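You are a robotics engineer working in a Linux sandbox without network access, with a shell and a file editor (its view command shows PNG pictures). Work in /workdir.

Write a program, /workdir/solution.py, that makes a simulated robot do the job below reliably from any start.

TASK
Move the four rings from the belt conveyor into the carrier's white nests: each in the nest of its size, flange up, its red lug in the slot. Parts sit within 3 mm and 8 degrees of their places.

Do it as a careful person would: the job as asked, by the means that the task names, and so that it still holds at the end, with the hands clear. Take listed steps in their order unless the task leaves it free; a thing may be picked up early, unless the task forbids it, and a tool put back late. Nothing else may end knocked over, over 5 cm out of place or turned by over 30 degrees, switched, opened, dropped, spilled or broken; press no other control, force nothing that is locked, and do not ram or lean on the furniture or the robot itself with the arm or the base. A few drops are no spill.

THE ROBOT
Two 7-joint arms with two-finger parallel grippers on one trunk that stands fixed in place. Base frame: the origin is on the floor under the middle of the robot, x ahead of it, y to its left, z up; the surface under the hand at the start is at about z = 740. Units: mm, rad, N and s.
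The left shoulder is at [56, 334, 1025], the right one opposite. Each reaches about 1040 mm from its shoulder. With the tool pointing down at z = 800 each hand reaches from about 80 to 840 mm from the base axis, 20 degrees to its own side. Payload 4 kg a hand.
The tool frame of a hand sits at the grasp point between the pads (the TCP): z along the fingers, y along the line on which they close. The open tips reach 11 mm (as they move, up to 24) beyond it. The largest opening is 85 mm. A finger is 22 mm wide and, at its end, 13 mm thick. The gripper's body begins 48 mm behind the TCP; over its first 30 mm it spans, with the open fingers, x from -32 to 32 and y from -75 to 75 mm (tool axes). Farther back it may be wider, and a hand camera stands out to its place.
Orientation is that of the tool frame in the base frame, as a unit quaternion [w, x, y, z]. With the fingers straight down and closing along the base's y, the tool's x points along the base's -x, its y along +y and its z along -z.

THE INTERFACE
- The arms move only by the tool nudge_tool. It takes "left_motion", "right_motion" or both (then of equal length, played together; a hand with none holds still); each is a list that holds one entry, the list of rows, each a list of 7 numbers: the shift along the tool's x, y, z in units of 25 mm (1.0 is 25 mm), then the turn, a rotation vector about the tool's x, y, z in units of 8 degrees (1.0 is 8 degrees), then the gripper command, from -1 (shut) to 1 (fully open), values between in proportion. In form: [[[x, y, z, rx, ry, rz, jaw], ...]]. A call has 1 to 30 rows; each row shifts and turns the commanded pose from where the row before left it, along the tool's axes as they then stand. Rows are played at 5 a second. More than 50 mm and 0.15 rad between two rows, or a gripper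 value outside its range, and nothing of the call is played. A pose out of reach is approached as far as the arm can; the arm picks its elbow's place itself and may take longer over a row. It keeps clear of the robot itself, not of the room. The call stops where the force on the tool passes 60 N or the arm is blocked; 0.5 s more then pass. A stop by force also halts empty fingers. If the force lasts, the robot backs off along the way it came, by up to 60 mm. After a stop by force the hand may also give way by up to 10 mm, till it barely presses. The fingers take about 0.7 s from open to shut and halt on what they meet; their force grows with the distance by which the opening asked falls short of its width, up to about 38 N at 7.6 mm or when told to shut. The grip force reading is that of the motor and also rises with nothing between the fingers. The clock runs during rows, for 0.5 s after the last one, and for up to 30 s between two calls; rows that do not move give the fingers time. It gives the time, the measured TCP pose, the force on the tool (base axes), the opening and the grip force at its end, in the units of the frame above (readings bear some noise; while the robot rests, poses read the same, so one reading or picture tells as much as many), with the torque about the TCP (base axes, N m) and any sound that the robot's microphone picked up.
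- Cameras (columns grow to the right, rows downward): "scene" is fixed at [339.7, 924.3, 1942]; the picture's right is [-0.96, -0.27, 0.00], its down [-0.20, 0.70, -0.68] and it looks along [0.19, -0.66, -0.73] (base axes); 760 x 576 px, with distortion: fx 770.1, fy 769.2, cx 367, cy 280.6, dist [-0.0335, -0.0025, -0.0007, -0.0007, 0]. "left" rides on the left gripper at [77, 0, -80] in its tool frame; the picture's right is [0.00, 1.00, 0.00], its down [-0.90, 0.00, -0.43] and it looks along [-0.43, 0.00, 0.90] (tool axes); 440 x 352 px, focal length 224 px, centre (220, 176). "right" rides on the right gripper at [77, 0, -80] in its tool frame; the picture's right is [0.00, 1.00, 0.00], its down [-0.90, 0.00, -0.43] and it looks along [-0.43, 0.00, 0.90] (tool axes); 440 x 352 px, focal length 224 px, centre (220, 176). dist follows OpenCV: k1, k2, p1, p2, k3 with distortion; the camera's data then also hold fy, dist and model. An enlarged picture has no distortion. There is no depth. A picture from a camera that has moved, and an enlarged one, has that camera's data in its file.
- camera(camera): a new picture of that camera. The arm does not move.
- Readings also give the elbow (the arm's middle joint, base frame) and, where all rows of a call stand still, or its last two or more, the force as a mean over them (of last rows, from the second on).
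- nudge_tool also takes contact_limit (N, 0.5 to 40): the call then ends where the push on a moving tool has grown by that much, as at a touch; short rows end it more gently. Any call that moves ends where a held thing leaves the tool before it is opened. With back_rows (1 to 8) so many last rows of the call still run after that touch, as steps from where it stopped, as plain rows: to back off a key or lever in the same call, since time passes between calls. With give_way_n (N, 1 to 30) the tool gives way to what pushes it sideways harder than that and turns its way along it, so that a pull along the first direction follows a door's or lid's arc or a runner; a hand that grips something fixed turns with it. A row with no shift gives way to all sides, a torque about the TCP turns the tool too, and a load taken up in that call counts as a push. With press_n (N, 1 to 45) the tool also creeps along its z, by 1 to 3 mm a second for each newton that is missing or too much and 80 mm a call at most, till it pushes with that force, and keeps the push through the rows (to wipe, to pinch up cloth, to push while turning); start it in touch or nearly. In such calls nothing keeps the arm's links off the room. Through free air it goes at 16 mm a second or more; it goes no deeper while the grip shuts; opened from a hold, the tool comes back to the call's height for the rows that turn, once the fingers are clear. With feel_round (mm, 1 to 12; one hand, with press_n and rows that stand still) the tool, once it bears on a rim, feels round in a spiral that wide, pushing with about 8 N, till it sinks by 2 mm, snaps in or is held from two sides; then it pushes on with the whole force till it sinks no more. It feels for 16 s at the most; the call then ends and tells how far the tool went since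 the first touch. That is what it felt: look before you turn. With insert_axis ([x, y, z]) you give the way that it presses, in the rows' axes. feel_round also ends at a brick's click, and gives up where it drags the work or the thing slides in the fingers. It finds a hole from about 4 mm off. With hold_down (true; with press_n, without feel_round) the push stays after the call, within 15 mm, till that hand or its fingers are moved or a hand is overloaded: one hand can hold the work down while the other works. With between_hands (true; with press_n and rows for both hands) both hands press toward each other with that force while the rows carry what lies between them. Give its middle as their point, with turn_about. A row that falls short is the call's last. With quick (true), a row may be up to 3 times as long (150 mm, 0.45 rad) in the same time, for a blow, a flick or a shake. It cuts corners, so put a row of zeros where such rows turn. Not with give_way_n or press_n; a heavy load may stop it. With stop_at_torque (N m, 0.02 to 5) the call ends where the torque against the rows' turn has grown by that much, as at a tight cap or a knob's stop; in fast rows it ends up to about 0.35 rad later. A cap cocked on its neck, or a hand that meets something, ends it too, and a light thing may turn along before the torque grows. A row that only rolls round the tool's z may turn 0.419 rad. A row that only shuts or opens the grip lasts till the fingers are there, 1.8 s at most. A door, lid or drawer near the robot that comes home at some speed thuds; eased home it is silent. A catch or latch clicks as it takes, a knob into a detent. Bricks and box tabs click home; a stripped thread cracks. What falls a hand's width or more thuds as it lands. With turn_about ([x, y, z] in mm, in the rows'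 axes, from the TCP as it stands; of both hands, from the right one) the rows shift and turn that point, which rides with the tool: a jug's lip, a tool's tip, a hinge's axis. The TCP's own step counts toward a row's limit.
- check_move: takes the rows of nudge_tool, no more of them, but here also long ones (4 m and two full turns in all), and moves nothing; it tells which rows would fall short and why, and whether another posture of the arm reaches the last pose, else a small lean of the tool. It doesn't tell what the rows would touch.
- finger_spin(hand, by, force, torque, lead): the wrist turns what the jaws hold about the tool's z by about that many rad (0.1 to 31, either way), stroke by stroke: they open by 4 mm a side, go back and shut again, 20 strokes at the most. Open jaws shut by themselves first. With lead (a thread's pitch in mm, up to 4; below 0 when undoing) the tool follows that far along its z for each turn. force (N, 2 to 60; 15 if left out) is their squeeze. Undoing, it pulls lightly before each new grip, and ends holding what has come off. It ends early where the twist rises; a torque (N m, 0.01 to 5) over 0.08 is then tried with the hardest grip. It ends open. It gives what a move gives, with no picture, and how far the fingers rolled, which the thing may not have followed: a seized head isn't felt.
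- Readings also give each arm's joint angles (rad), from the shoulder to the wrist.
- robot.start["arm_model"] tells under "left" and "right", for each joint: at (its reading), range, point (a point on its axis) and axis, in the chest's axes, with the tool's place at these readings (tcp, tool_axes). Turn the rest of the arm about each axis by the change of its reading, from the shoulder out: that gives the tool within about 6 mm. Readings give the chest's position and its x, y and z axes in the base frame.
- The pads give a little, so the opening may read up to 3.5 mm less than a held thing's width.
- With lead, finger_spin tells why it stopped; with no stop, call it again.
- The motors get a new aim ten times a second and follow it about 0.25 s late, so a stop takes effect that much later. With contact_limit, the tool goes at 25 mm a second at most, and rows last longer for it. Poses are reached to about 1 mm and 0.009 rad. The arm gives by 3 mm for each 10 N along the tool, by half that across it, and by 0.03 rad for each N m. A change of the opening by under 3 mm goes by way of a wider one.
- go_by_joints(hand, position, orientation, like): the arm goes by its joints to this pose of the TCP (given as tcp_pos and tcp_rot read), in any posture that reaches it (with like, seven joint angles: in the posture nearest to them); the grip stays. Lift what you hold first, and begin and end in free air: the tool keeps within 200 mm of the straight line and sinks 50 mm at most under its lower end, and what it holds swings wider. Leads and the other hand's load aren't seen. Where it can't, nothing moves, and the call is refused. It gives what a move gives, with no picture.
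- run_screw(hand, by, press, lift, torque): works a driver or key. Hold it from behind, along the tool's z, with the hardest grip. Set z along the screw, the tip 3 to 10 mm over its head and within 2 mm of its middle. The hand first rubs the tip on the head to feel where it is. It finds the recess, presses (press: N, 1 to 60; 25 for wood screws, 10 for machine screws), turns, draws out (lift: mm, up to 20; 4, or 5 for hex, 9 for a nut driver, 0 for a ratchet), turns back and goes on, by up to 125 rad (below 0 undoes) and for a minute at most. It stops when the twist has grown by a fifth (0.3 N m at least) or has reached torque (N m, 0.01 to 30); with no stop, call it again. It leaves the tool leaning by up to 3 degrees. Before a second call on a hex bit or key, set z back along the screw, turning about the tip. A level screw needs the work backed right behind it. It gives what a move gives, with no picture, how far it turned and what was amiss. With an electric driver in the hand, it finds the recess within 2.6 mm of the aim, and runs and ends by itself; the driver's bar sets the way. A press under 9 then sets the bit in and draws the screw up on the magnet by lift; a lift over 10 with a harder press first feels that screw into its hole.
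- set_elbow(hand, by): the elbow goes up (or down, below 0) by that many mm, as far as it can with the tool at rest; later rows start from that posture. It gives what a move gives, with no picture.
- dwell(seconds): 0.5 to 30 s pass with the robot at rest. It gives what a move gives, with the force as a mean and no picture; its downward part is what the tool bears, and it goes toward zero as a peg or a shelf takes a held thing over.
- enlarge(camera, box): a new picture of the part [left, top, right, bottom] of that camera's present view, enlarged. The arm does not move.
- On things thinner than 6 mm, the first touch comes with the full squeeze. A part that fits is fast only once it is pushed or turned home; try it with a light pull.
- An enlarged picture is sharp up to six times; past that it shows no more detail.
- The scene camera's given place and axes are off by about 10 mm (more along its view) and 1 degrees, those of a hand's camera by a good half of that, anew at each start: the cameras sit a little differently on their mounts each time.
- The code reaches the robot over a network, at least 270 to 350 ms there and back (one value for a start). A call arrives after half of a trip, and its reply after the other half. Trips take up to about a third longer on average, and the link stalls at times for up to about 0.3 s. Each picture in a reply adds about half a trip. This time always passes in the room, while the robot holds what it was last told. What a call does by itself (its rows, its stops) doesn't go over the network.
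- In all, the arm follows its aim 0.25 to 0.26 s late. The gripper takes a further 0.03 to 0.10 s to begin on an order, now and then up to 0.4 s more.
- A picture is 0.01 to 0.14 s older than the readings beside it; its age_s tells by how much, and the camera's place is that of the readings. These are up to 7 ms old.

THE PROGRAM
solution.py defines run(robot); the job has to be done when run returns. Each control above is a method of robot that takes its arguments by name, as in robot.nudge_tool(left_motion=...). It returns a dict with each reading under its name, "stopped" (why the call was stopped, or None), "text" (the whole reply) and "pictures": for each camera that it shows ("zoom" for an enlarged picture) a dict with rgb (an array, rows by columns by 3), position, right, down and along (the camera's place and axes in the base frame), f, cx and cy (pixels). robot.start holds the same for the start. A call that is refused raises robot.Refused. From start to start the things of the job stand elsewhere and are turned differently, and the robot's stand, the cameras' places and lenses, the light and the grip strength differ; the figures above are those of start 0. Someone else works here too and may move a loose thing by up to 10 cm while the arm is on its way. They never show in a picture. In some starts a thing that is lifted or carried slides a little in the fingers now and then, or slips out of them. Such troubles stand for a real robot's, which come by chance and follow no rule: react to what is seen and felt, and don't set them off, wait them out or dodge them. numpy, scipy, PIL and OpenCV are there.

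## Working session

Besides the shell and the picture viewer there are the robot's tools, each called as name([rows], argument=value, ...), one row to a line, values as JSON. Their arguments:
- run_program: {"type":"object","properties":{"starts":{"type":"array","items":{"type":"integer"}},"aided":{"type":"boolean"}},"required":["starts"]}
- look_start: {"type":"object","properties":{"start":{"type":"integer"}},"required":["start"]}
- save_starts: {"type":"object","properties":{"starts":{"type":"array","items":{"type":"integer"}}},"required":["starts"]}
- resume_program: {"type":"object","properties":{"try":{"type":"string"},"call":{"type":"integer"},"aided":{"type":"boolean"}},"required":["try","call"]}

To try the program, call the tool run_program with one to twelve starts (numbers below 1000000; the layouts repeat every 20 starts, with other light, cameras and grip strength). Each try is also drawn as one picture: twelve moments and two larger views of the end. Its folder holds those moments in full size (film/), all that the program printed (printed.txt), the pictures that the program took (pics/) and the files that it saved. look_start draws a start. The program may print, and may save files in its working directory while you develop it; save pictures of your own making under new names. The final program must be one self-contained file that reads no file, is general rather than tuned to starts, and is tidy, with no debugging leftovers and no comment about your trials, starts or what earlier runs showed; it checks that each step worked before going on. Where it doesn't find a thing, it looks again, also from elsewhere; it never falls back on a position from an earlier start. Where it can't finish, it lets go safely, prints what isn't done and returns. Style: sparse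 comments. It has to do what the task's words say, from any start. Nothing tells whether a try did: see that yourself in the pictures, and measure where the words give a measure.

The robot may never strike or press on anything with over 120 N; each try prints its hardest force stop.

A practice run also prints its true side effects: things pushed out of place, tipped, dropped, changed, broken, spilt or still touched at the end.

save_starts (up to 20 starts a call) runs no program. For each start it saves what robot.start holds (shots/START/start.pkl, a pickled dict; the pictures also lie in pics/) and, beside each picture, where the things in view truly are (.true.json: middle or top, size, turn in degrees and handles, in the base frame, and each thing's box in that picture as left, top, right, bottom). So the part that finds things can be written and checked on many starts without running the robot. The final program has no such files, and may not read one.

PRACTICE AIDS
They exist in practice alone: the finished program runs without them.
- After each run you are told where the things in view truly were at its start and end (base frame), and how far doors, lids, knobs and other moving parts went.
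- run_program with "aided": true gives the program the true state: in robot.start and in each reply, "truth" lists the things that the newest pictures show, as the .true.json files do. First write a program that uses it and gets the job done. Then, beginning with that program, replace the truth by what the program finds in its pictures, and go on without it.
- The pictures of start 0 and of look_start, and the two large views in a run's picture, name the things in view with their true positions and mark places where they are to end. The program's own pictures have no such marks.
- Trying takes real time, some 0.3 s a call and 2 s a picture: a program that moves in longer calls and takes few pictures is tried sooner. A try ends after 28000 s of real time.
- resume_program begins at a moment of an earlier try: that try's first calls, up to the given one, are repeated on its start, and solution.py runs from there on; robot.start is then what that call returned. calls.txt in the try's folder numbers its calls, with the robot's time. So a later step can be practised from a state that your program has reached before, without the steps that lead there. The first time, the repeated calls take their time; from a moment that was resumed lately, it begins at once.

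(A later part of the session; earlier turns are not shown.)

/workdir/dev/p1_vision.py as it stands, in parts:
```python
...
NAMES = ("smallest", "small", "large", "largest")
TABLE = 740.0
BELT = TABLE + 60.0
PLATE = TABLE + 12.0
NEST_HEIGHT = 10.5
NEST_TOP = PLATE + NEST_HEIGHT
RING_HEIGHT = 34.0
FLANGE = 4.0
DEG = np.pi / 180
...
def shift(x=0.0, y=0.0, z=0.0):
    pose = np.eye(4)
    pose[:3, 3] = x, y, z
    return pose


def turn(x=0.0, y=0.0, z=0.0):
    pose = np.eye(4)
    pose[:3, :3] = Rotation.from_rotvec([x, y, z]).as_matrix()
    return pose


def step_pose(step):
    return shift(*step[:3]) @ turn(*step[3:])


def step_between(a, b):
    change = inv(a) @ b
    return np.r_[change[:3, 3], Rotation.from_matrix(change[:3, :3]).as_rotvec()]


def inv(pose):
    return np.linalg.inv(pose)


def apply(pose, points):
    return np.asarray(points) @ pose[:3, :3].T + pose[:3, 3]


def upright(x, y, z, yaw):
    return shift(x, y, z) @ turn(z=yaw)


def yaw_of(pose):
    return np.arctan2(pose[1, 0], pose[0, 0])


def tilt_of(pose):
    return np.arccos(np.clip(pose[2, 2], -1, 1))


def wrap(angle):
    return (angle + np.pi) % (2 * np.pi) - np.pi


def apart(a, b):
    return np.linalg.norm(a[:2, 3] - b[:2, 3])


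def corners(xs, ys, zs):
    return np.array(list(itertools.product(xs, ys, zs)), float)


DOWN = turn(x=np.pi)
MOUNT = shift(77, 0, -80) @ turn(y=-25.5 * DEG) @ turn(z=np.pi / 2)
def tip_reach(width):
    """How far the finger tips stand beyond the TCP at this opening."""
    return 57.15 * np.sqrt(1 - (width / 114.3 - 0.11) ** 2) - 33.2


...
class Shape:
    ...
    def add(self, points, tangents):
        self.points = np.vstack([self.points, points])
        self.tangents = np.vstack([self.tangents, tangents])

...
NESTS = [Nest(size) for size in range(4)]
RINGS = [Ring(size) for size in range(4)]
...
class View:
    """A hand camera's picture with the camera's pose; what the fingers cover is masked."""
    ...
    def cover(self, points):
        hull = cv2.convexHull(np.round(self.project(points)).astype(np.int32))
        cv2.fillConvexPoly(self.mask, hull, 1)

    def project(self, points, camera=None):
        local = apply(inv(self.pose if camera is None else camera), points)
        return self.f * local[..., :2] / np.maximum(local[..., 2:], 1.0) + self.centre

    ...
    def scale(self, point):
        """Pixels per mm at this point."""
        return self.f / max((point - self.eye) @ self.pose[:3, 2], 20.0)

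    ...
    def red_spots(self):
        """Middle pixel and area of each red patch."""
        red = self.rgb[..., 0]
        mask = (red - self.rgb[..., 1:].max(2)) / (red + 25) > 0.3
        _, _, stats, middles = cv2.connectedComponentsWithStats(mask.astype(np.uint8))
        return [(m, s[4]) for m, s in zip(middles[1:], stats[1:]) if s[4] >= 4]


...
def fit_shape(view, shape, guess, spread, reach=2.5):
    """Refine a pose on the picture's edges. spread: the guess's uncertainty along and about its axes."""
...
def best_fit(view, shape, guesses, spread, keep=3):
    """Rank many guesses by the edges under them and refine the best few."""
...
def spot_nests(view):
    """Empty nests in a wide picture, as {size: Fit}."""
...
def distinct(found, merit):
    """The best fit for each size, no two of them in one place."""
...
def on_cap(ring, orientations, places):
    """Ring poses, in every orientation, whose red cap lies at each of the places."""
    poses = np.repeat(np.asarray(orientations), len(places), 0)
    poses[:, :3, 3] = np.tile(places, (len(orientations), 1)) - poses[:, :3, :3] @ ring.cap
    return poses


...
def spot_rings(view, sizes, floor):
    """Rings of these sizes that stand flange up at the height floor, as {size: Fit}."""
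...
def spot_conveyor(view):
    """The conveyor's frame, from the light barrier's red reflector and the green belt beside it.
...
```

```bash
cd /workdir/dev; cat > p2_arm.py <<'EOF'


def calibrate(sightings, nests):
    """Adjust the camera's mount and the nests to edges seen from several turns of the wrist.

    sightings is a list of (view, {size: Fit}). Returns the mount's correction and the nests.
    """
    sizes = sorted({size for _, fits in sightings for size in fits})
    spread = np.r_[4, 4, 4, 0.008, 0.008, 0.008, np.tile([20, 20, 0.3], len(sizes)),
                   np.tile([0.9, 0.9, 0.9, 0.002, 0.002, 0.002], len(sightings))]

    def unpack(x):
        x = x * spread
        moves = x[6:6 + 3 * len(sizes)].reshape(-1, 3)
        placed = {size: upright(*(nests[size][:2, 3] + move[:2]), NEST_TOP, yaw_of(nests[size]) + move[2])
                  for size, move in zip(sizes, moves)}
        return step_pose(x[:6]), placed, x[6 + 3 * len(sizes):].reshape(-1, 6)

    def errors(x):
        correction, placed, slips = unpack(x)
        out = [x]
        for (view, fits), slip in zip(sightings, slips):
            camera = view.tool @ step_pose(slip) @ inv(view.tool) @ view.pose @ correction
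            for size, fit in fits.items():
                pixels = view.project(apply(placed[size], fit.points), camera)
                out.append(((pixels - fit.pixels) * fit.normals).sum(1) / 0.7)
        return np.concatenate(out)

    result = least_squares(errors, np.zeros(len(spread)))
    if np.sqrt(np.mean(result.fun ** 2)) > 0.8 or abs(result.x).max() > 4.5:
        return None
    return unpack(result.x)[:2]


# ---------------------------------------------------------------- arms

class Setback(Exception):
    """A step didn't work out."""


OPEN = 85.0
CRUISE = BELT + 76.0


def lean_of(pose):
    return step_between(upright(*pose[:3, 3], yaw_of(pose)) @ DOWN, pose)[3:]


def at_height(pose, z):
    return shift(z=z - pose[2, 3]) @ pose


def glide(a, b, swing, pace):
    """Tool poses from a to b, at most pace mm apart, turning by swing about the vertical."""
    way, lean = b[:3, 3] - a[:3, 3], lean_of(a)
    change = lean_of(b) - lean
    count = int(np.ceil(max(np.linalg.norm(way) / pace, (abs(swing) + np.linalg.norm(change)) / 0.14, 1)))
    return [upright(*(a[:3, 3] + t * way), yaw_of(a) + t * swing) @ DOWN @ turn(*(lean + t * change))
            for t in np.arange(1, count + 1) / count]


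class Arm:
    def __init__(self, robot, side):
        self.robot, self.side = robot, side
        model = robot.start["arm_model"][side]
        joints = np.array(model["point"])
        self.shoulder = joints[1] + robot.start["chest position"]
        self.upper, self.fore = np.linalg.norm(joints[3] - joints[1]), np.linalg.norm(joints[5] - joints[3])
        self.hand = np.linalg.norm(model["tcp"] - joints[5])
        self.roll_sense = -np.sign(np.dot(model["axis"][6], model["tool_axes"][2]))
        self.outward = np.sign(self.shoulder[1])
        self.mount, self.calibrated, self.parked = MOUNT, False, False
        self.opening = OPEN
        self.pose = np.eye(4)
        self.read(robot.start, trust=1)

    def read(self, reply, trust):
        pose = shift(*reply[self.side + "_tcp_pos"])
        pose[:3, :3] = Rotation.from_quat(np.roll(reply[self.side + "_tcp_rot"], -1)).as_matrix()
        self.width = reply[self.side + "_width"]
        self.wrist_roll = self.roll_sense * reply[self.side + "_joint angles"][6]
        self.blend(pose, trust)

    def blend(self, reading, trust):
        """Readings are noisy, so they only pull at the reckoned pose, unless that is plainly off."""
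        step = step_between(self.pose, reading)
        lost = np.linalg.norm(step[:3]) > 7 or np.linalg.norm(step[3:]) > 0.03
        self.pose = reading if lost else self.pose @ step_pose(trust * step)

    def posture(self, pose):
        """With the elbow up: the reach to spare, the wrist's roll and the wrist's bearing."""
        span = pose[:3, 3] - self.hand * pose[:3, 2] - self.shoulder
        length = np.linalg.norm(span)
        line = span / length
        up = np.array([0, 0, 1]) - line[2] * line
        foot = (self.upper ** 2 - self.fore ** 2 + length ** 2) / (2 * length)
        rise = np.sqrt(max(self.upper ** 2 - foot ** 2, 0))
        forearm = (span - foot * line - rise * up / np.linalg.norm(up)) @ pose[:3, :3]
        return self.upper + self.fore - length, np.arctan2(forearm[1], forearm[0]), np.arctan2(span[1], span[0])

    def swing(self, a, b, roll=None):
        """The turn from a to b that keeps the wrist's roll inside its range."""
        (_, roll_a, bearing_a), (_, roll_b, bearing_b) = self.posture(a), self.posture(b)
        roll_a = roll_a if roll is None else roll + wrap(roll_a - roll)
        rough = roll_b - roll_a + wrap(bearing_b - bearing_a)
        return rough + wrap(yaw_of(b) - yaw_of(a) - rough)

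    def rolled(self, place, roll):
        """The tool pointing down at place, with the wrist at this roll."""
        return upright(*place, np.arctan2(*(place - self.shoulder)[1::-1]) + roll) @ DOWN

    def rows(self, poses):
        steps = [step_between(a, b) for a, b in zip([self.pose] + poses, poses)]
        jaw = float(np.clip(2 * self.opening / OPEN - 1, -1, 1))
        return {self.side + "_motion": [[[*(s[:3] / 25).tolist(), *(s[3:] / (8 * DEG)).tolist(), jaw]
                                         for s in steps]]}

    def follow(self, poses, **options):
        """Move through the poses. Returns None if all went through, else why the move ended."""
        self.parked = False
        for first in range(0, len(poses), 30):
            part = poses[first:first + 30]
            reply = self.robot.nudge_tool(**self.rows(part), **options)
            short = next((key for key in reply if "out of reach" in key), None)
            self.pose = part[-1]
            self.read(reply, trust=1 if reply["stopped"] or short else 0.35)
            if reply["stopped"] or apart(self.pose, part[-1]) > 7 or short:
                return reply["stopped"] or short or "the hand fell short"
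        return None

    def line(self, goal, pace=20.0, **options):
        return self.follow(glide(self.pose, goal, wrap(yaw_of(goal) - yaw_of(self.pose)), pace), **options)

    def travel(self, goal):
        """Go to goal with the empty hand, above all that stands on the belt and the carrier."""
        start, end = (at_height(pose, max(pose[2, 3], CRUISE)) for pose in (self.pose, goal))
        poses = glide(self.pose, start, 0, 25) if self.pose[2, 3] < CRUISE - 3 else []
        poses += glide(start, end, self.swing(start, end, self.wrist_roll), 40)
        poses += glide(end, goal, 0, 20) if goal[2, 3] < CRUISE - 1 else []
        trouble = self.follow(poses)
        if trouble:
            raise Setback(f"the {self.side} hand didn't arrive: {trouble}")

    def park(self):
        if not self.parked:
            place = self.shoulder + [230, 270 * self.outward, -40]
            self.travel(self.rolled(place, -0.5 * self.outward))
            self.parked = True

    def set_opening(self, opening):
        self.opening = opening
        self.follow([self.pose] * 2)

    def view_of(self, picture):
        camera = shift(*picture["position"])
        axes = np.array([picture["right"], picture["down"], picture["along"]]).T
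        camera[:3, :3] = Rotation.from_matrix(axes).as_matrix()
        self.blend(camera @ inv(MOUNT), 0.3)
        self.lens = getattr(self, "lens", picture)
        return View(picture, self.pose, self.mount, self.width)

    def look(self):
        return self.view_of(self.robot.camera(camera=self.side)["pictures"][self.side])

    def zoom(self, places, radius):
        """An enlarged view that holds a ball of this radius round each place."""
        local = apply(inv(self.pose @ self.mount), np.atleast_2d(places))
        depth = np.maximum(local[:, 2:], 40)
        pixels = self.lens["f"] * local[:, :2] / depth + [self.lens["cx"], self.lens["cy"]]
        margin = self.lens["f"] * radius / depth * np.sqrt(1 + (local[:, :2] / depth) ** 2)
        low, high = (pixels - margin).min(0), (pixels + margin).max(0)
        frame = np.array(self.lens["rgb"].shape[1::-1])
        half = frame * np.clip(((high - low) / frame).max(), 1 / 5, 1) / 2
        middle = np.clip((low + high) / 2, half, frame - half)
        box = [int(round(v)) for v in (*(middle - half), *(middle + half))]
        return self.view_of(self.robot.enlarge(camera=self.side, box=box)["pictures"]["zoom"])


# ---------------------------------------------------------------- planning

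Block = namedtuple("Block", "pose half radius")
Grip = namedtuple("Grip", "cost side angle lean depth gap")
Plan = namedtuple("Plan", "arm grip hold")

GRIPS = sorted(
    Grip(abs(angle) / 20 + 5 * (back > 0) + abs(lean) / 3 + (19 - depth) * 0.8 + (8 - gap) / 2,
         side, angle + back, lean, depth, gap)
    for side, angle, back, lean, depth, gap in itertools.product(
        ("left", "right"), range(-45, 46, 15), (0, 180), range(-30, 31, 6), (19, 15, 10), (8, 4)))


def hold_of(grip, ring):
    """The tool's pose in the ring's frame: pads on the flange, the tips depth below its top."""
    back = grip.depth - FLANGE / 2 - tip_reach(2 * ring.radius)
    return upright(0, 0, -FLANGE / 2, grip.angle * DEG) @ DOWN @ turn(y=grip.lean * DEG) @ shift(z=back)


def hand_points(*widths):
    """Points on the underside of the hand and its camera, in the tool frame."""
    points = [corners((-32, 0, 32), np.linspace(-75, 75, 7), [-48]), corners((60, 80, 100), (-18, 0, 18), [-63])]
    for width, side in itertools.product(widths, (-1, 1)):
        half, tip = width / 2, tip_reach(width)
        points.append(corners(np.linspace(-11, 11, 5), side * (half + np.array([0, 6.5, 13])), (tip, tip - 12)))
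        points.append(corners((-13, 0, 13), [side * (half + 18)], [tip - 25]))
        points.append(corners((-17, 0, 17), [side * (half + 30)], [tip - 42]))
    return np.vstack(points)


def ring_points(ring):
    """Points round a ring's foot and flange, in its frame."""
    a = np.arange(0, 360, 15) * DEG
    rims = [np.c_[r * np.cos(a), r * np.sin(a), np.full(len(a), z)]
            for r, z in ((ring.body, -RING_HEIGHT), (ring.radius, -FLANGE), (ring.radius, 0))]
    return np.vstack(rims + [corners([ring.lug], (-ring.lug_half, ring.lug_half), (0, -RING_HEIGHT))])


def clearance(points, blocks):
    """The least distance of the points from the table and from blocks that stand on it."""
    least = points[..., 2].min() - TABLE
    for block in blocks:
        local = apply(inv(block.pose), points)
        beside = np.linalg.norm(np.maximum(abs(local[..., :2]) - block.half, 0), axis=-1) - block.radius
        least = min(least, np.hypot(np.maximum(beside, 0), np.maximum(local[..., 2], 0)).min())
    return least


def conveyor_blocks(frame):
    """The belt with its rails, the end stop, the light barrier's two posts and the motor."""
    boxes = (((0, 350, 3), (60, 402)), ((0, -34.5, 22), (60, 6.5)), ((-45.5, 0, 25), (3, 10)),
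             ((52, 0, 30), (11, 13)), ((90, 50, 12), (30, 80)))
    return [Block(frame @ shift(*top), np.array(half), 0) for top, half in boxes]


def ring_blocks(ring, pose):
    if tilt_of(pose) > 15 * DEG:
        middle, top = apply(pose, [0, 0, -RING_HEIGHT / 2]), apply(pose, ring_points(ring))[:, 2].max()
        return [Block(shift(middle[0], middle[1], top), 0, ring.radius + 7)]
    level = upright(*pose[:3, 3], yaw_of(pose))
    return [Block(level, 0, ring.radius), Block(level @ shift(x=ring.radius), 3.5, 0)]
EOF
cat > p3_job.py <<'EOF'


# ---------------------------------------------------------------- the job

SURVEY_HEIGHT = BELT + 190.0


class Job:
    def __init__(self, robot):
        self.robot = robot
        self.arms = {side: Arm(robot, side) for side in ("left", "right")}
        self.first_views = [arm.view_of(robot.start["pictures"][side]) for side, arm in self.arms.items()]
        self.nests, self.rings, self.conveyor = {}, {}, None
        self.spurned = set()

    def use(self, arm):
        """One arm works while the other waits at its side."""
        for other in self.arms.values():
            if other is not arm:
                other.park()
        return arm

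    def nearest_arm(self, place):
        return self.use(min(self.arms.values(), key=lambda arm: np.linalg.norm(arm.shoulder[:2] - place[:2])))

    def look_down(self, place, height=SURVEY_HEIGHT):
        """Bring the nearer hand's camera above place, or as near as it gets, and take a picture."""
        arm = self.nearest_arm(np.asarray(place))
        pose = upright(place[0] - MOUNT[0, 3], place[1], height, 0) @ DOWN
        while arm.posture(pose)[0] < 25:
            pose = shift(*(0.02 * (arm.shoulder - pose[:3, 3]))[:2]) @ pose
        arm.opening = OPEN
        arm.travel(pose)
        return arm, arm.look()

    def sweep(self, near):
        """Camera places that cover the table within reach, the nearest first."""
        places = corners((380, 550, 720), (-390, -130, 130, 390), [0])[:, :2]
        return sorted(places, key=lambda place: np.linalg.norm((place - near) * [3, 1]))

    # ---- finding things

    def find_nests(self):
        views = itertools.chain(self.first_views, (self.look_down(p)[1] for p in self.sweep([550, 0])))
        found = []
        for count, view in enumerate(views):
            found += spot_nests(view).items()
            self.nests = {size: fit.pose for size, fit in distinct(found, lambda fit: fit.quality).items()}
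            if count > 0 and len(self.nests) == 4:
                return
        raise Setback("the carrier's four nests weren't found")

    def calibrate_camera(self, arm):
        self.use(arm)
        middle = np.mean([pose[:3, 3] for pose in self.nests.values()], 0)
        for height in (140, 170, 120):
            sense, sightings = np.sign(arm.wrist_roll) or 1, []
            for roll in (125, 15, -95):
                arm.travel(arm.rolled(middle + [0, 25 * arm.outward, height], sense * roll * DEG))
                view = arm.look()
                fits = {size: fit for size, fit in spot_nests(view).items() if apart(fit.pose, self.nests[size]) < 35}
                sightings += [(view, fits)] if len(fits) > 1 else []
            result = calibrate(sightings, self.nests) if len(sightings) > 1 else None
            if result:
                arm.mount, arm.calibrated = arm.mount @ result[0], True
                self.nests.update(result[1])
                return
        raise Setback(f"the {arm.side} camera's views of the nests don't agree")

    def inspect(self, arm, pose, sizes):
        """A close look at a ring that seems to stand at pose. Returns {size: Fit}."""
        view = arm.zoom(apply(pose, [[0, 0, 0], [0, 0, -20]]), RINGS[max(sizes)].radius + 14)
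        found = spot_rings(view, sizes, pose[2, 3] - RING_HEIGHT)
        return {size: fit for size, fit in found.items() if fit.quality > 0.6}

    def note(self, size, pose):
        self.rings = {other: place for other, place in self.rings.items() if apart(place, pose) > 30}
        self.rings[size] = pose

    def take_in(self, arm, view, floors=(BELT,)):
        """Note the rings in a wide picture, with a close look at each that is new or has moved."""
        for floor in floors:
            for size, fit in spot_rings(view, range(4), floor).items():
                if size not in self.rings or apart(fit.pose, self.rings[size]) > 6:
                    for size, close in self.inspect(arm, at_height(fit.pose, floor + RING_HEIGHT), range(4)).items():
                        self.note(size, close.pose)

    def survey(self, side):
        arm = self.arms[side]
        for y in (130, 390):
            _, view = self.look_down([720, y * arm.outward])
            self.take_in(arm, view)
            conveyor = spot_conveyor(view)
            if conveyor is not None and (self.conveyor is None or apart(conveyor, view.pose) < self.seen_from):
                self.conveyor, self.seen_from = conveyor, apart(conveyor, view.pose)

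    def search(self, size, near):
        for place in [near + [40, 0]] + self.sweep(near):
            self.take_in(*self.look_down(place), floors=(BELT, PLATE, TABLE))
            if size in self.rings:
                return
        raise Setback("it isn't to be seen")

    # ---- planning

    def seat(self, size):
        return self.nests[size] @ shift(z=RING_HEIGHT - NEST_HEIGHT)

    def seated(self, size):
        if size not in self.rings:
            return False
        step = step_between(self.seat(size), self.rings[size])
        return np.hypot(*step[:2]) < 5 and abs(step[2]) < 4 and np.hypot(*step[3:5]) < 4 * DEG and abs(step[5]) < 7 * DEG

    def blocks(self, without):
        blocks = [] if self.conveyor is None else conveyor_blocks(self.conveyor)
        blocks += [Block(pose, 0, NESTS[size].radius) for size, pose in self.nests.items()]
        for size, pose in self.rings.items():
            blocks += ring_blocks(RINGS[size], pose) if size != without else []
        return blocks

    def route(self, arm, size, start, hold, goal):
        """Tool poses that carry a ring from start to above goal, as low as is clear; None if out of reach."""
        points = np.vstack([apply(inv(hold), ring_points(RINGS[size])), hand_points(2 * RINGS[size].radius)])
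        blocks, end = self.blocks(without=size), shift(z=24) @ goal @ hold
        swing = arm.swing(start, end)
        for rise, inward in itertools.product((16, 30, 46, 75, 110), (0, 60)):
            height = max(start[2, 3] + rise, end[2, 3])
            lifted, above = at_height(start, height), at_height(end, height)
            aside = shift(x=min(above[0, 3] - lifted[0, 3], 0) - inward) @ lifted
            across = glide(lifted, aside, 0, 25) + glide(aside, shift(x=-inward) @ above, swing, 25)
            across += glide(across[-1], above, 0, 25) if inward else []
            if min(arm.posture(pose)[0] for pose in across) < 10:
                continue
            if clearance(np.array([apply(pose, points) for pose in across]), blocks) > 8:
                return glide(start, lifted, 0, 10) + across + glide(above, end, 0, 15)
        return None

    def rate(self, size, grip, goal, blocks):
        """What a grip costs for this move, with its tight spots counted in; inf if it won't do."""
        arm, ring = self.arms[grip.side], RINGS[size]
        hold = hold_of(grip, ring)
        pick, place = self.rings[size] @ hold, goal @ hold
        spare, roll, _ = np.array([arm.posture(p) for p in (at_height(pick, CRUISE), pick, place, shift(z=50) @ place)]).T
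        if spare.min() < 12 or abs(roll).max() > 162 * DEG:
            return np.inf
        hand = hand_points(2 * ring.radius, 2 * (ring.radius + grip.gap))
        room = min(clearance(apply(pick, hand), blocks), clearance(apply(place, hand), blocks) + 2)
        if room < 2.5:
            return np.inf
        return (grip.cost + max(0, 45 - spare.min()) / 6 + max(0, abs(roll).max() / DEG - 135) / 8
                + max(0, 6 - room) * 2 + abs(roll[1] - roll[2]) / 4)

    def plan(self, size, goal, keep=None):
        blocks, rated = self.blocks(without=size), []
        for grip in GRIPS:
            if len(rated) >= 12 and grip.cost > sorted(rated)[11][0]:
                break
            cost = np.inf if (size, grip) in self.spurned else self.rate(size, grip, goal, blocks)
            rated += [(cost - 2 * (grip == keep), grip)] if cost < np.inf else []
        for _, grip in sorted(rated):
            arm, hold = self.arms[grip.side], hold_of(grip, RINGS[size])
            if self.route(arm, size, self.rings[size] @ hold, hold, goal):
                return Plan(arm, grip, hold)
        raise Setback("no grip reaches both it and its place")

    # ---- handling

    def refresh(self, arm, size):
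        """Look again at the ring and its neighbours. Returns whether it is still where it was."""
        before = self.rings[size]
        self.take_in(arm, arm.look())
        fit = self.inspect(arm, self.rings.get(size, before), [size]).get(size)
        if fit is None:
            self.rings.pop(size, None)
            raise Setback("it is no longer where it was")
        self.note(size, fit.pose)
        return apart(before, fit.pose) < 10 and abs(wrap(yaw_of(before) - yaw_of(fit.pose))) < 15 * DEG

    def standing(self, size):
        """The ring's pose, set level on what it stands on if it is nearly so."""
        pose = self.rings[size]
        top = min((BELT, PLATE, TABLE), key=lambda z: abs(z + RING_HEIGHT - pose[2, 3])) + RING_HEIGHT
        level = tilt_of(pose) < 4 * DEG and abs(top - pose[2, 3]) < 4
        return upright(*pose[:2, 3], top, yaw_of(pose)) if level else pose

    def approach(self, size, goal):
        plan = self.plan(size, goal)
        for _ in range(5):
            arm = self.use(plan.arm)
            arm.opening = 2 * (RINGS[size].radius + plan.grip.gap)
            arm.travel(shift(z=plan.grip.depth + 22) @ self.standing(size) @ plan.hold)
            unmoved, grip = self.refresh(arm, size), plan.grip
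            plan = self.plan(size, goal, keep=grip)
            if unmoved and plan.grip == grip:
                return plan
        raise Setback("it keeps moving")

    def see_ring(self, view, size, guess):
        """The ring between the fingers, which may have slid or pivoted from guess."""
        ring = RINGS[size]
        fit = fit_shape(view, ring, guess, (3, 3, 3, 0.06, 0.06, 0.1))
        cap = apply(guess, ring.cap)
        spots = [pixel for pixel, area in view.red_spots() if 12 < area / view.scale(cap) ** 2 < 150]
        if spots:
            ray = view.ray(min(spots, key=lambda pixel: np.linalg.norm(pixel - view.project(cap))))
            places = view.eye + np.outer(np.linalg.norm(cap - view.eye) + np.arange(-10, 19, 2), ray)
            turns = [view.tool @ turn(y=pitch * DEG) @ inv(view.tool) @ guess @ turn(z=yaw * DEG)
                     for pitch in range(-30, 31, 6) for yaw in range(-20, 21, 4)]
            guesses = on_cap(ring, turns, places)
            guesses = guesses[np.argsort(abs(apply(inv(view.tool), guesses[:, :3, 3])[:, 1]))[:600]]
            fit = max(fit, best_fit(view, ring, guesses, (3, 3, 3, 0.1, 0.1, 0.1)), key=lambda f: f.quality)
        return fit.pose if fit.quality > 0.5 else None

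    def holding(self, arm, size):
        return arm.opening == 0 and abs(arm.width - 2 * RINGS[size].radius) < 4.5

    def pick(self, plan, size):
        arm, ring = plan.arm, RINGS[size]
        pose = self.standing(size)
        arm.line(shift(z=plan.grip.depth + 8) @ pose @ plan.hold)
        if arm.line(pose @ plan.hold, pace=4, contact_limit=6):
            self.spurned.add((size, plan.grip))
            raise Setback("the fingers met something on their way down")
        seen = self.see_ring(arm.zoom(apply(pose, [[0, 0, 0], [0, 0, -25]]), ring.radius + 14), size, pose)
        if seen is None or apart(seen, pose) > 6:
            raise Setback("it isn't between the fingers")
        if apart(seen, arm.pose @ inv(plan.hold)) > 1:
            arm.line(shift(*(seen - arm.pose @ inv(plan.hold))[:2, 3]) @ arm.pose)
        arm.set_opening(0)
        if not self.holding(arm, size):
            raise Setback("the fingers didn't close on its flange")

    def sight(self, arm, size, hold):
        """The held ring and its nest from one picture: the tool in the ring's frame, and the nest."""
        ring, held = RINGS[size], arm.pose @ inv(hold)
        view = arm.zoom([held[:3, 3], self.nests[size][:3, 3]], ring.radius + 11)
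        held = self.see_ring(view, size, view.tool @ inv(hold))
        if held is None:
            raise Setback("it isn't seen in the fingers")
        view.cover(apply(held, ring_points(ring) * [1.06, 1.06, 1.03]))
        guesses = [self.nests[size] @ shift(x, y) for x, y in itertools.product((-3, 0, 3), repeat=2)]
        nest = best_fit(view, NESTS[size], guesses, (3, 3, 1.5, 0.005, 0.005, 0.02))
        good = nest.quality > 0.5 and apart(nest.pose, self.nests[size]) < 7
        return inv(held) @ view.tool, nest.pose if good else self.nests[size]

    def insert(self, arm, size, hold):
        for attempt in range(4):
            for _ in range(4):
                hold, nest = self.sight(arm, size, hold)
                poised = nest @ shift(z=RING_HEIGHT + 5)
                error = step_between(poised @ shift(z=-RING_HEIGHT), arm.pose @ inv(hold) @ shift(z=-RING_HEIGHT))
                if np.hypot(*error[:2]) < 0.7 and abs(error[2]) < 3 and np.linalg.norm(error[3:]) < 1.5 * DEG:
                    break
                arm.line(poised @ hold, pace=6)
            arm.line(nest @ shift(z=RING_HEIGHT - NEST_HEIGHT - 2) @ hold, pace=2.5, contact_limit=14)
            hold, _ = self.sight(arm, size, hold)
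            foot = inv(nest) @ arm.pose @ inv(hold) @ shift(z=-RING_HEIGHT)
            if foot[2, 3] < 4 - NEST_HEIGHT and tilt_of(foot) < 5 * DEG:
                return
            arm.line(shift(z=12 - foot[2, 3]) @ arm.pose, pace=6)
        raise Setback("it doesn't go into its nest")

    def load(self, size):
        goal = self.seat(size)
        plan = self.approach(size, goal)
        arm = plan.arm
        self.pick(plan, size)
        route = self.route(arm, size, arm.pose, plan.hold, goal)
        del self.rings[size]
        trouble = arm.follow(route)
        if trouble or not self.holding(arm, size):
            raise Setback(f"it was lost on the way: {trouble}")
        self.insert(arm, size, plan.hold)
        arm.set_opening(2 * (RINGS[size].radius + plan.grip.gap))
        arm.line(shift(z=50) @ arm.pose, pace=12)
        self.rings[size] = goal
        self.refresh(arm, size)
        if not self.seated(size):
            raise Setback("it doesn't sit in its nest")

    def work(self):
        self.find_nests()
        for side, arm in self.arms.items():
            self.calibrate_camera(arm)
            self.survey(side)
        for size in range(4):
            near = np.array([700.0, 0.0])
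            for _ in range(3):
                try:
                    if size not in self.rings:
                        self.search(size, near)
                    if not self.seated(size):
                        self.load(size)
                    break
                except Setback as setback:
                    print(f"{NAMES[size]} ring: {setback}")
                    for arm in self.arms.values():
                        if not arm.parked:
                            near = arm.pose[:2, 3]
                            arm.line(shift(z=30) @ arm.pose)
                            self.robot.camera(camera="scene")
        for arm in self.arms.values():
            arm.park()


def run(robot):
    Job(robot).work()
EOF
cat > harness.py <<'EOF'


# ---- development harness
import pickle, time, functools
np.set_printoptions(precision=2, suppress=True, linewidth=200)
_REC = []
_T = [0.0]
def _p(T):
    return f"({T[0,3]:.1f},{T[1,3]:.1f},{T[2,3]:.1f} yaw {yaw_of(T)/DEG:.1f} tilt {min(tilt_of(T),np.pi-tilt_of(T))/DEG:.1f})"
def _f(x):
    if isinstance(x, Fit): return f"q{x.quality:.2f}{_p(x.pose)}"
    if isinstance(x, Plan): return str(tuple(x.grip))
    if isinstance(x, np.ndarray) and x.shape == (4, 4): return _p(x)
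    if isinstance(x, dict): return '{' + ', '.join(f"{k}:{_f(v)}" for k, v in x.items()) + '}'
    if isinstance(x, tuple): return '(' + ', '.join(_f(v) for v in x) + ')'
    if isinstance(x, list): return '[' + ', '.join(_f(v) for v in x) + ']'
    if isinstance(x, (Arm, View, Job)): return ''
    return str(x)
def _slim(a):
    if isinstance(a, View):
        return dict(view=1, rgb=a.rgb.astype(np.uint8), f=a.f, centre=a.centre, tool=a.tool, pose=a.pose, mask=a.mask.copy())
    if isinstance(a, (Job, Arm)): return None
    if isinstance(a, Fit): return ('fit', a.pose, a.quality)
    if isinstance(a, dict): return {k: _slim(v) for k, v in a.items()}
    if isinstance(a, (tuple, list)): return [_slim(v) for v in a]
    if isinstance(a, Shape): return (type(a).__name__, a.bore)
    return a
def _wrap(owner, name, record=False):
    fn = owner[name] if isinstance(owner, dict) else getattr(owner, name, None)
    if fn is None: return
    def w(*a, **k):
        t = time.process_time()
        try:
            r = fn(*a, **k)
        except Setback as e:
            print(f"[{_T[0]:.0f}] {name} SETBACK {e}"); raise
        print(f"[{_T[0]:.0f}] {name} -> {_f(r)} ({time.process_time()-t:.1f}s)")
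        if record: _REC.append((name, _T[0], _slim(a), _slim(r)))
        return r
    if isinstance(owner, dict): owner[name] = w
    else: setattr(owner, name, w)
for _n in ('spot_nests', 'spot_rings', 'spot_conveyor', 'spot_fallen'):
    if _n in globals(): _wrap(globals(), _n, True)
_wrap(globals(), 'calibrate')
for _n in ('plan', 'pick', 'sight', 'insert', 'load', 'search'): _wrap(Job, _n)
_wrap(Job, 'see_ring', True)
class _Spy:
    def __init__(s, robot): s._r = robot; s.start = robot.start; s.Refused = robot.Refused; s.n = 0
    def __getattr__(s, name):
        def call(**k):
            r = getattr(s._r, name)(**k); s.n += 1
            if 'time' in r: _T[0] = r['time']
            if name == 'nudge_tool':
                h = 'left' if 'left_motion' in k else 'right'
                extra = {a: b for a, b in r.items() if not a.startswith(('left_', 'right_', 'chest', 'left joints', 'right joints')) and a not in ('text', 'time', 'pictures', 'truth') and b}
                print(f"   #{s.n} {h[0]} {len(k[h+'_motion'][0])}r", r[h + '_tcp_pos'], 'F', r[h + '_contact_force'], 'w', r[h + '_width'], 'q', np.round(r[h + '_joint angles'], 1), k.get('contact_limit', ''), str(extra)[:230] if extra else '')
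            elif name not in ('camera', 'enlarge'): print(f"   #{s.n}", name, r['text'][:400])
            if 'truth' in r and name == 'enlarge':
                print('      truth', [(t['name'][:8], t['centre'], t['yaw'], t['tilt']) for t in r['truth'] if 'ring' in t['name']])
            return r
        return call
_run = run
def run(robot):
    try:
        _run(_Spy(robot))
    finally:
        pickle.dump(_REC, open('rec.pkl', 'wb'))
EOF
cat > build.sh <<'EOF'
#!/bin/bash
cd /workdir/dev; cat p1_vision.py p2_arm.py p3_job.py > core.py
if [ "$1" = final ]; then cp core.py ../solution.py; else cat core.py harness.py > ../solution.py; fi
python3 -m pyflakes core.py 2>/dev/null; python3 -c "import core"
EOF
chmod +x build.sh; ./build.sh
cat > t_plan.py <<'EOF'
import json, re, time, sys
from core import *
np.set_printoptions(precision=1, suppress=True)
txt=open('../runs/002_start4/printed.txt').read().split('\n')[1]
import pickle
class R: pass
def mk(s):
    r=R(); r.start=pickle.load(open(f'../shots/{s}/start.pkl','rb')); r.start['arm_model']=json.loads(txt)
    T={}
    for c in ('scene','left','right'):
        for t in json.load(open(f'../shots/{s}/pics/000_{c}.true.json'))['things']: T[t['name']]=t
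    j=Job(r); c=T['nest carrier']['centre']
    j.nests={k:upright(c[0],c[1]+(50,-150,150,-50)[k],NEST_TOP,(0,90,-90,180)[k]*DEG) for k in range(4)}
    j.rings={k:upright(*T[NAMES[k]+' lugged ring']['centre'][:2],834,T[NAMES[k]+' lugged ring']['yaw']*DEG) for k in range(4)}
    j.conveyor=upright(c[0]+160,c[1]-350,BELT,0)
    return j
if __name__=='__main__':
  for s in range(20):
    j=mk(s);o=[];t0=time.time()
    for k in range(4):
        try:
            p=j.plan(k,j.seat(k));r=j.route(p.arm,k,j.rings[k]@p.hold,p.hold,j.seat(k))
            o.append(f"{p.grip.side[0]} {p.grip[2:]} z{max(x[2,3] for x in r):.0f}")
        except Setback as e: o.append('FAIL')
        j.rings[k]=j.seat(k)
    print(s,' | '.join(o),f'{time.time()-t0:.1f}s')
EOF
python3 t_plan.py
```

```text
0 r (0, 0, 19, 8) z854 | l (0, -12, 19, 8) z853 | l (0, 0, 19, 8) z852 | r (-30, 0, 19, 8) z851 0.2s
1 r (0, 0, 19, 8) z854 | l (0, 0, 19, 8) z853 | l (0, 0, 19, 8) z852 | l (0, 0, 19, 8) z851 0.1s
2 r (45, 0, 10, 8) z893 | l (0, -6, 19, 8) z853 | r (0, 0, 19, 8) z852 | r (-15, 0, 19, 8) z851 1.0s
3 r (30, 0, 15, 8) z858 | l (-30, 0, 19, 8) z853 | r (0, 0, 19, 8) z852 | l (0, 0, 19, 8) z851 0.3s
4 r (0, 0, 19, 8) z854 | l (0, 0, 19, 8) z853 | l (0, 0, 19, 8) z852 | r (-15, 0, 19, 8) z851 0.1s
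5 r (0, 0, 19, 8) z854 | l (-15, 0, 19, 8) z853 | r (0, 0, 19, 8) z852 | r (-15, 0, 19, 8) z851 0.2s
6 r (0, 0, 19, 8) z854 | l (0, 0, 19, 8) z853 | r (0, -6, 10, 8) z891 | l (0, 0, 19, 8) z851 0.7s
7 r (0, 0, 19, 8) z854 | l (-15, 0, 19, 8) z853 | r (15, 0, 19, 8) z852 | l (0, 0, 19, 8) z851 0.2s
8 r (45, 0, 19, 8) z868 | l (0, 6, 19, 8) z853 | l (0, 18, 15, 8) z855 | l (15, 0, 19, 8) z851 0.4s
9 r (0, 0, 19, 8) z854 | l (0, 0, 19, 8) z853 | l (0, 0, 19, 8) z852 | l (0, 0, 19, 8) z851 0.2s
10 r (-15, 0, 19, 8) z854 | l (0, 0, 19, 8) z853 | r (0, 0, 19, 8) z852 | l (0, 0, 19, 8) z851 0.2s
11 r (0, 0, 19, 8) z868 | l (0, -18, 15, 8) z856 | r (0, 0, 19, 8) z852 | r (-45, -12, 19, 8) z851 0.5s
12 r (30, 0, 19, 8) z854 | r (0, 6, 19, 8) z853 | r (0, 0, 19, 8) z852 | r (-15, 0, 19, 8) z851 0.2s
13 r (-30, 0, 19, 8) z854 | l (-15, 0, 19, 8) z853 | r (15, 0, 19, 8) z852 | r (0, 0, 19, 8) z851 0.2s
14 r (0, 0, 19, 8) z884 | l (-15, 0, 19, 8) z853 | r (45, 0, 19, 8) z852 | r (-15, 0, 19, 8) z851 0.3s
15 r (45, 0, 19, 8) z884 | r (-15, 0, 19, 8) z853 | r (30, 0, 19, 8) z852 | r (-15, 0, 19, 8) z851 0.4s
16 r (0, 0, 19, 8) z854 | l (0, -6, 19, 8) z853 | r (0, 0, 19, 8) z852 | l (0, 0, 19, 8) z851 0.2s
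17 r (0, 0, 19, 8) z854 | l (0, 0, 19, 8) z853 | l (0, 0, 19, 8) z852 | l (0, 0, 19, 8) z851 0.2s
18 r (0, 0, 19, 8) z854 | r (0, 0, 19, 8) z853 | l (0, 0, 19, 8) z852 | r (-15, 0, 19, 8) z851 0.1s
19 r (0, 0, 19, 8) z854 | l (-15, 0, 19, 8) z853 | l (0, 0, 19, 8) z852 | l (0, 0, 19, 8) z851 0.1s
```

run_program(starts=[4,2], aided=true)

```text
start 4: the program ran to its end; ended at 225 s after 125 calls; force stops 0; side effects: none; picture: runs/007_start4/film.png
truly, at the start (base frame, mm): smallest lugged ring middle [604.0, -167.0, 817.0], turned 145.0 degrees; small lugged ring middle [624.0, 288.0, 817.0], turned 52.0 degrees; large lugged ring middle [620.0, 103.0, 817.0], turned -150.0 degrees; largest lugged ring middle [613.0, 2.0, 817.0], turned 93.0 degrees; nest carrier middle [455.0, 0.0, 751.0], turned -90.0 degrees; leaflet middle [831.0, 125.0, 873.0], turned -100.0 degrees
truly, at the end (base frame, mm): smallest lugged ring middle [456.0, 51.0, 769.0], turned 0.0 degrees; small lugged ring middle [455.0, -148.0, 769.0], turned 90.0 degrees; large lugged ring middle [455.0, 148.0, 769.0], turned -90.0 degrees; largest lugged ring middle [453.0, -50.0, 769.0], turned 180.0 degrees
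] F [0.4, 0.2, -0.7] w 55.1 q [ 0.3  0.8 -0.5  1.7  0.5  0.8  1.9]  
      truth [('smallest', [456.0, 51.0, 769.0], 0.0, 0), ('small lu', [455.0, -148.0, 769.0], 90.0, 0), ('large lu', [455.0, 148.0, 769.0], -90.0, 0), ('largest ', [452.0, -50.0, 785.0], 180.0, 0)]
[207] see_ring -> (453.8,-50.0,801.3 yaw -179.8 tilt 0.1) (0.1s)
[207] sight -> ((-0.1,-0.1,1.2 yaw -14.6 tilt 0.3), (455.1,-49.7,762.7 yaw -179.8 tilt 0.0)) (0.2s)
   #115 r 1r [455.1, -50.3, 802.1] F [-0.2, -0.4, -0.2] w 55.1 q [ 0.3  0.8 -0.5  1.7  0.5  0.8  1.9]  
      truth [('smallest', [456.0, 51.0, 769.0], 0.0, 0), ('small lu', [455.0, -148.0, 769.0], 90.0, 0), ('large lu', [455.0, 148.0, 769.0], -90.0, 0), ('largest ', [453.0, -49.0, 786.0], 180.0, 1)]
[208] see_ring -> (455.1,-49.9,801.8 yaw -179.9 tilt 0.2) (0.1s)
[208] sight -> ((-0.2,-0.1,1.1 yaw -14.4 tilt 0.4), (455.2,-50.9,762.3 yaw -179.9 tilt 0.0)) (0.2s)
   #117 r 1r [455.6, -49.8, 802.0] F [0.1, -0.9, -0.5] w 55.1 q [ 0.3  0.8 -0.5  1.7  0.5  0.8  1.9]  
      truth [('smallest', [456.0, 51.0, 769.0], 0.0, 0), ('small lu', [455.0, -148.0, 769.0], 90.0, 0), ('large lu', [455.0, 148.0, 769.0], -90.0, 0), ('largest ', [453.0, -50.0, 786.0], 180.0, 1)]
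[210] see_ring -> (455.3,-50.7,801.5 yaw -179.7 tilt 0.3) (0.1s)
[210] sight -> ((-0.2,-0.1,1.1 yaw -14.6 tilt 0.3), (455.3,-50.8,762.1 yaw -179.8 tilt 0.0)) (0.2s)
   #119 r 8r [454.6, -49.7, 786.5] F [-0.1, -0.5, 3.8] w 55.1 q [ 0.3  0.8 -0.5  1.7  0.5  0.8  1.9] 14 
      truth [('smallest', [456.0, 51.0, 769.0], 0.0, 0), ('small lu', [455.0, -148.0, 769.0], 90.0, 0), ('large lu', [455.0, 148.0, 769.0], -90.0, 0), ('largest ', [453.0, -50.0, 769.0], 180.0, 0)]
[213] see_ring -> (454.5,-50.4,785.2 yaw -179.8 tilt 0.2) (0.1s)
[213] sight -> ((-0.3,-0.1,0.9 yaw -14.6 tilt 0.4), (454.6,-49.9,762.5 yaw -179.6 tilt 0.0)) (0.2s)
[213] insert -> None (0.9s)
   #121 r 2r [454.5, -49.6, 786.5] F [-0.9, -0.7, 0.3] w 72.0 q [ 0.3  0.8 -0.5  1.7  0.5  0.8  1.9]  
   #122 r 5r [456.1, -50.3, 833.5] F [0.1, -0.5, 1.2] w 72.0 q [ 0.3  0.7 -0.5  1.7  0.5  0.9  1.9]  
[218] spot_rings -> {} (0.5s)
      truth [('smallest', [456.0, 51.0, 769.0], 0.0, 0), ('small lu', [455.0, -148.0, 769.0], 90.0, 0), ('large lu', [455.0, 148.0, 769.0], -90.0, 0), ('largest ', [453.0, -50.0, 769.0], 180.0, 0)]
[218] spot_rings -> {3:q0.81(454.9,-50.5,786.8 yaw -180.0 tilt 0.6)} (0.1s)
[218] load -> None (2.2s)
   #125 r 26r [291.6, -605.7, 983.3] F [0.3, -0.4, 0.6] w 72.0 q [-0.6  0.2  0.3  1.9 -0.1  1.1  0.6]

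start 2: the program ran to its end; ended at 222 s after 118 calls; force stops 0; side effects: none; picture: runs/007_start2/film.png
truly, at the start (base frame, mm): smallest lugged ring middle [630.0, -444.0, 817.0], turned 95.0 degrees; small lugged ring middle [606.0, 223.0, 817.0], turned -151.0 degrees; large lugged ring middle [632.0, -363.0, 817.0], turned 135.0 degrees; largest lugged ring middle [619.0, -166.0, 817.0], turned 27.0 degrees; nest carrier middle [455.0, -100.0, 751.0], turned -90.0 degrees
truly, at the end (base frame, mm): smallest lugged ring middle [457.0, -50.0, 769.0], turned 0.0 degrees; small lugged ring middle [456.0, -249.0, 769.0], turned 90.0 degrees; large lugged ring middle [455.0, 50.0, 769.0], turned -90.0 degrees; largest lugged ring middle [453.0, -150.0, 769.0], turned 179.0 degrees
.0], 0.0, 0), ('small lu', [456.0, -249.0, 769.0], 90.0, 0), ('large lu', [455.0, 50.0, 769.0], -90.0, 0), ('largest ', [453.0, -151.0, 785.0], 179.0, 1)]
[202] see_ring -> (454.2,-150.2,801.9 yaw 178.7 tilt 0.5) (0.3s)
[202] sight -> ((0.3,0.0,0.4 yaw -13.8 tilt 0.7), (453.8,-149.2,763.5 yaw 179.8 tilt 0.1)) (0.3s)
   #107 r 1r [454.2, -150.5, 801.9] F [-0.2, -0.2, -0.5] w 55.2 q [ 0.5  0.6  0.2  1.9 -0.2  0.7  2.6]  
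      truth [('smallest', [457.0, -50.0, 769.0], 0.0, 0), ('small lu', [456.0, -249.0, 769.0], 90.0, 0), ('large lu', [455.0, 50.0, 769.0], -90.0, 0), ('largest ', [452.0, -150.0, 786.0], -180.0, 1)]
[204] see_ring -> (454.0,-149.6,802.4 yaw 179.7 tilt 0.3) (0.1s)
[204] sight -> ((0.3,0.0,0.3 yaw -13.8 tilt 0.7), (454.6,-149.5,763.2 yaw 179.9 tilt 0.0)) (0.2s)
   #109 r 1r [454.3, -147.3, 803.7] F [1.2, -0.4, -0.9] w 55.2 q [ 0.5  0.6  0.2  1.9 -0.2  0.7  2.6]  
      truth [('smallest', [457.0, -50.0, 769.0], 0.0, 0), ('small lu', [456.0, -249.0, 769.0], 90.0, 0), ('large lu', [455.0, 50.0, 769.0], -90.0, 0), ('largest ', [453.0, -149.0, 786.0], -180.0, 0)]
[206] see_ring -> (454.2,-148.8,802.5 yaw -178.8 tilt 0.5) (0.2s)
[206] sight -> ((0.4,0.1,0.5 yaw -15.1 tilt 0.9), (454.0,-149.9,763.5 yaw -180.0 tilt 0.0)) (0.2s)
   #111 r 1r [454.8, -149.7, 803.8] F [-0.2, 0.1, -0.9] w 55.2 q [ 0.5  0.6  0.2  1.9 -0.2  0.7  2.6]  
   #112 r 8r [454.0, -150.2, 785.8] F [-0.1, -0.4, 1.7] w 55.2 q [ 0.5  0.7  0.1  1.9 -0.2  0.6  2.6] 14 
      truth [('smallest', [457.0, -50.0, 769.0], 0.0, 0), ('small lu', [456.0, -249.0, 769.0], 90.0, 0), ('large lu', [455.0, 50.0, 769.0], -90.0, 0), ('largest ', [453.0, -150.0, 769.0], 179.0, 0)]
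[210] see_ring -> (454.6,-149.9,785.2 yaw 179.7 tilt 1.0) (0.2s)
[210] sight -> ((0.8,-0.1,1.1 yaw -14.8 tilt 1.8), (455.1,-149.4,762.5 yaw -179.9 tilt 0.0)) (0.2s)
[210] insert -> None (1.3s)
   #114 r 2r [454.1, -150.3, 784.4] F [0.0, 0.4, -0.4] w 71.9 q [ 0.5  0.7  0.1  1.9 -0.2  0.6  2.6]  
   #115 r 5r [452.2, -150.1, 833.9] F [-0.8, 0.7, -0.2] w 71.9 q [ 0.5  0.6  0.2  1.8 -0.2  0.7  2.6]  
[214] spot_rings -> {} (0.5s)
      truth [('smallest', [457.0, -50.0, 769.0], 0.0, 0), ('small lu', [456.0, -249.0, 769.0], 90.0, 0), ('large lu', [455.0, 50.0, 769.0], -90.0, 0), ('largest ', [453.0, -150.0, 769.0], 179.0, 0)]
[214] spot_rings -> {3:q0.73(454.4,-148.9,786.3 yaw 179.5 tilt 0.6)} (0.1s)
[214] load -> None (2.8s)
   #118 r 26r [294.7, -605.5, 985.3] F [-0.1, -0.6, 0.6] w 71.9 q [ 0.   0.3  1.2  1.9 -0.3  1.2  0.9]
```

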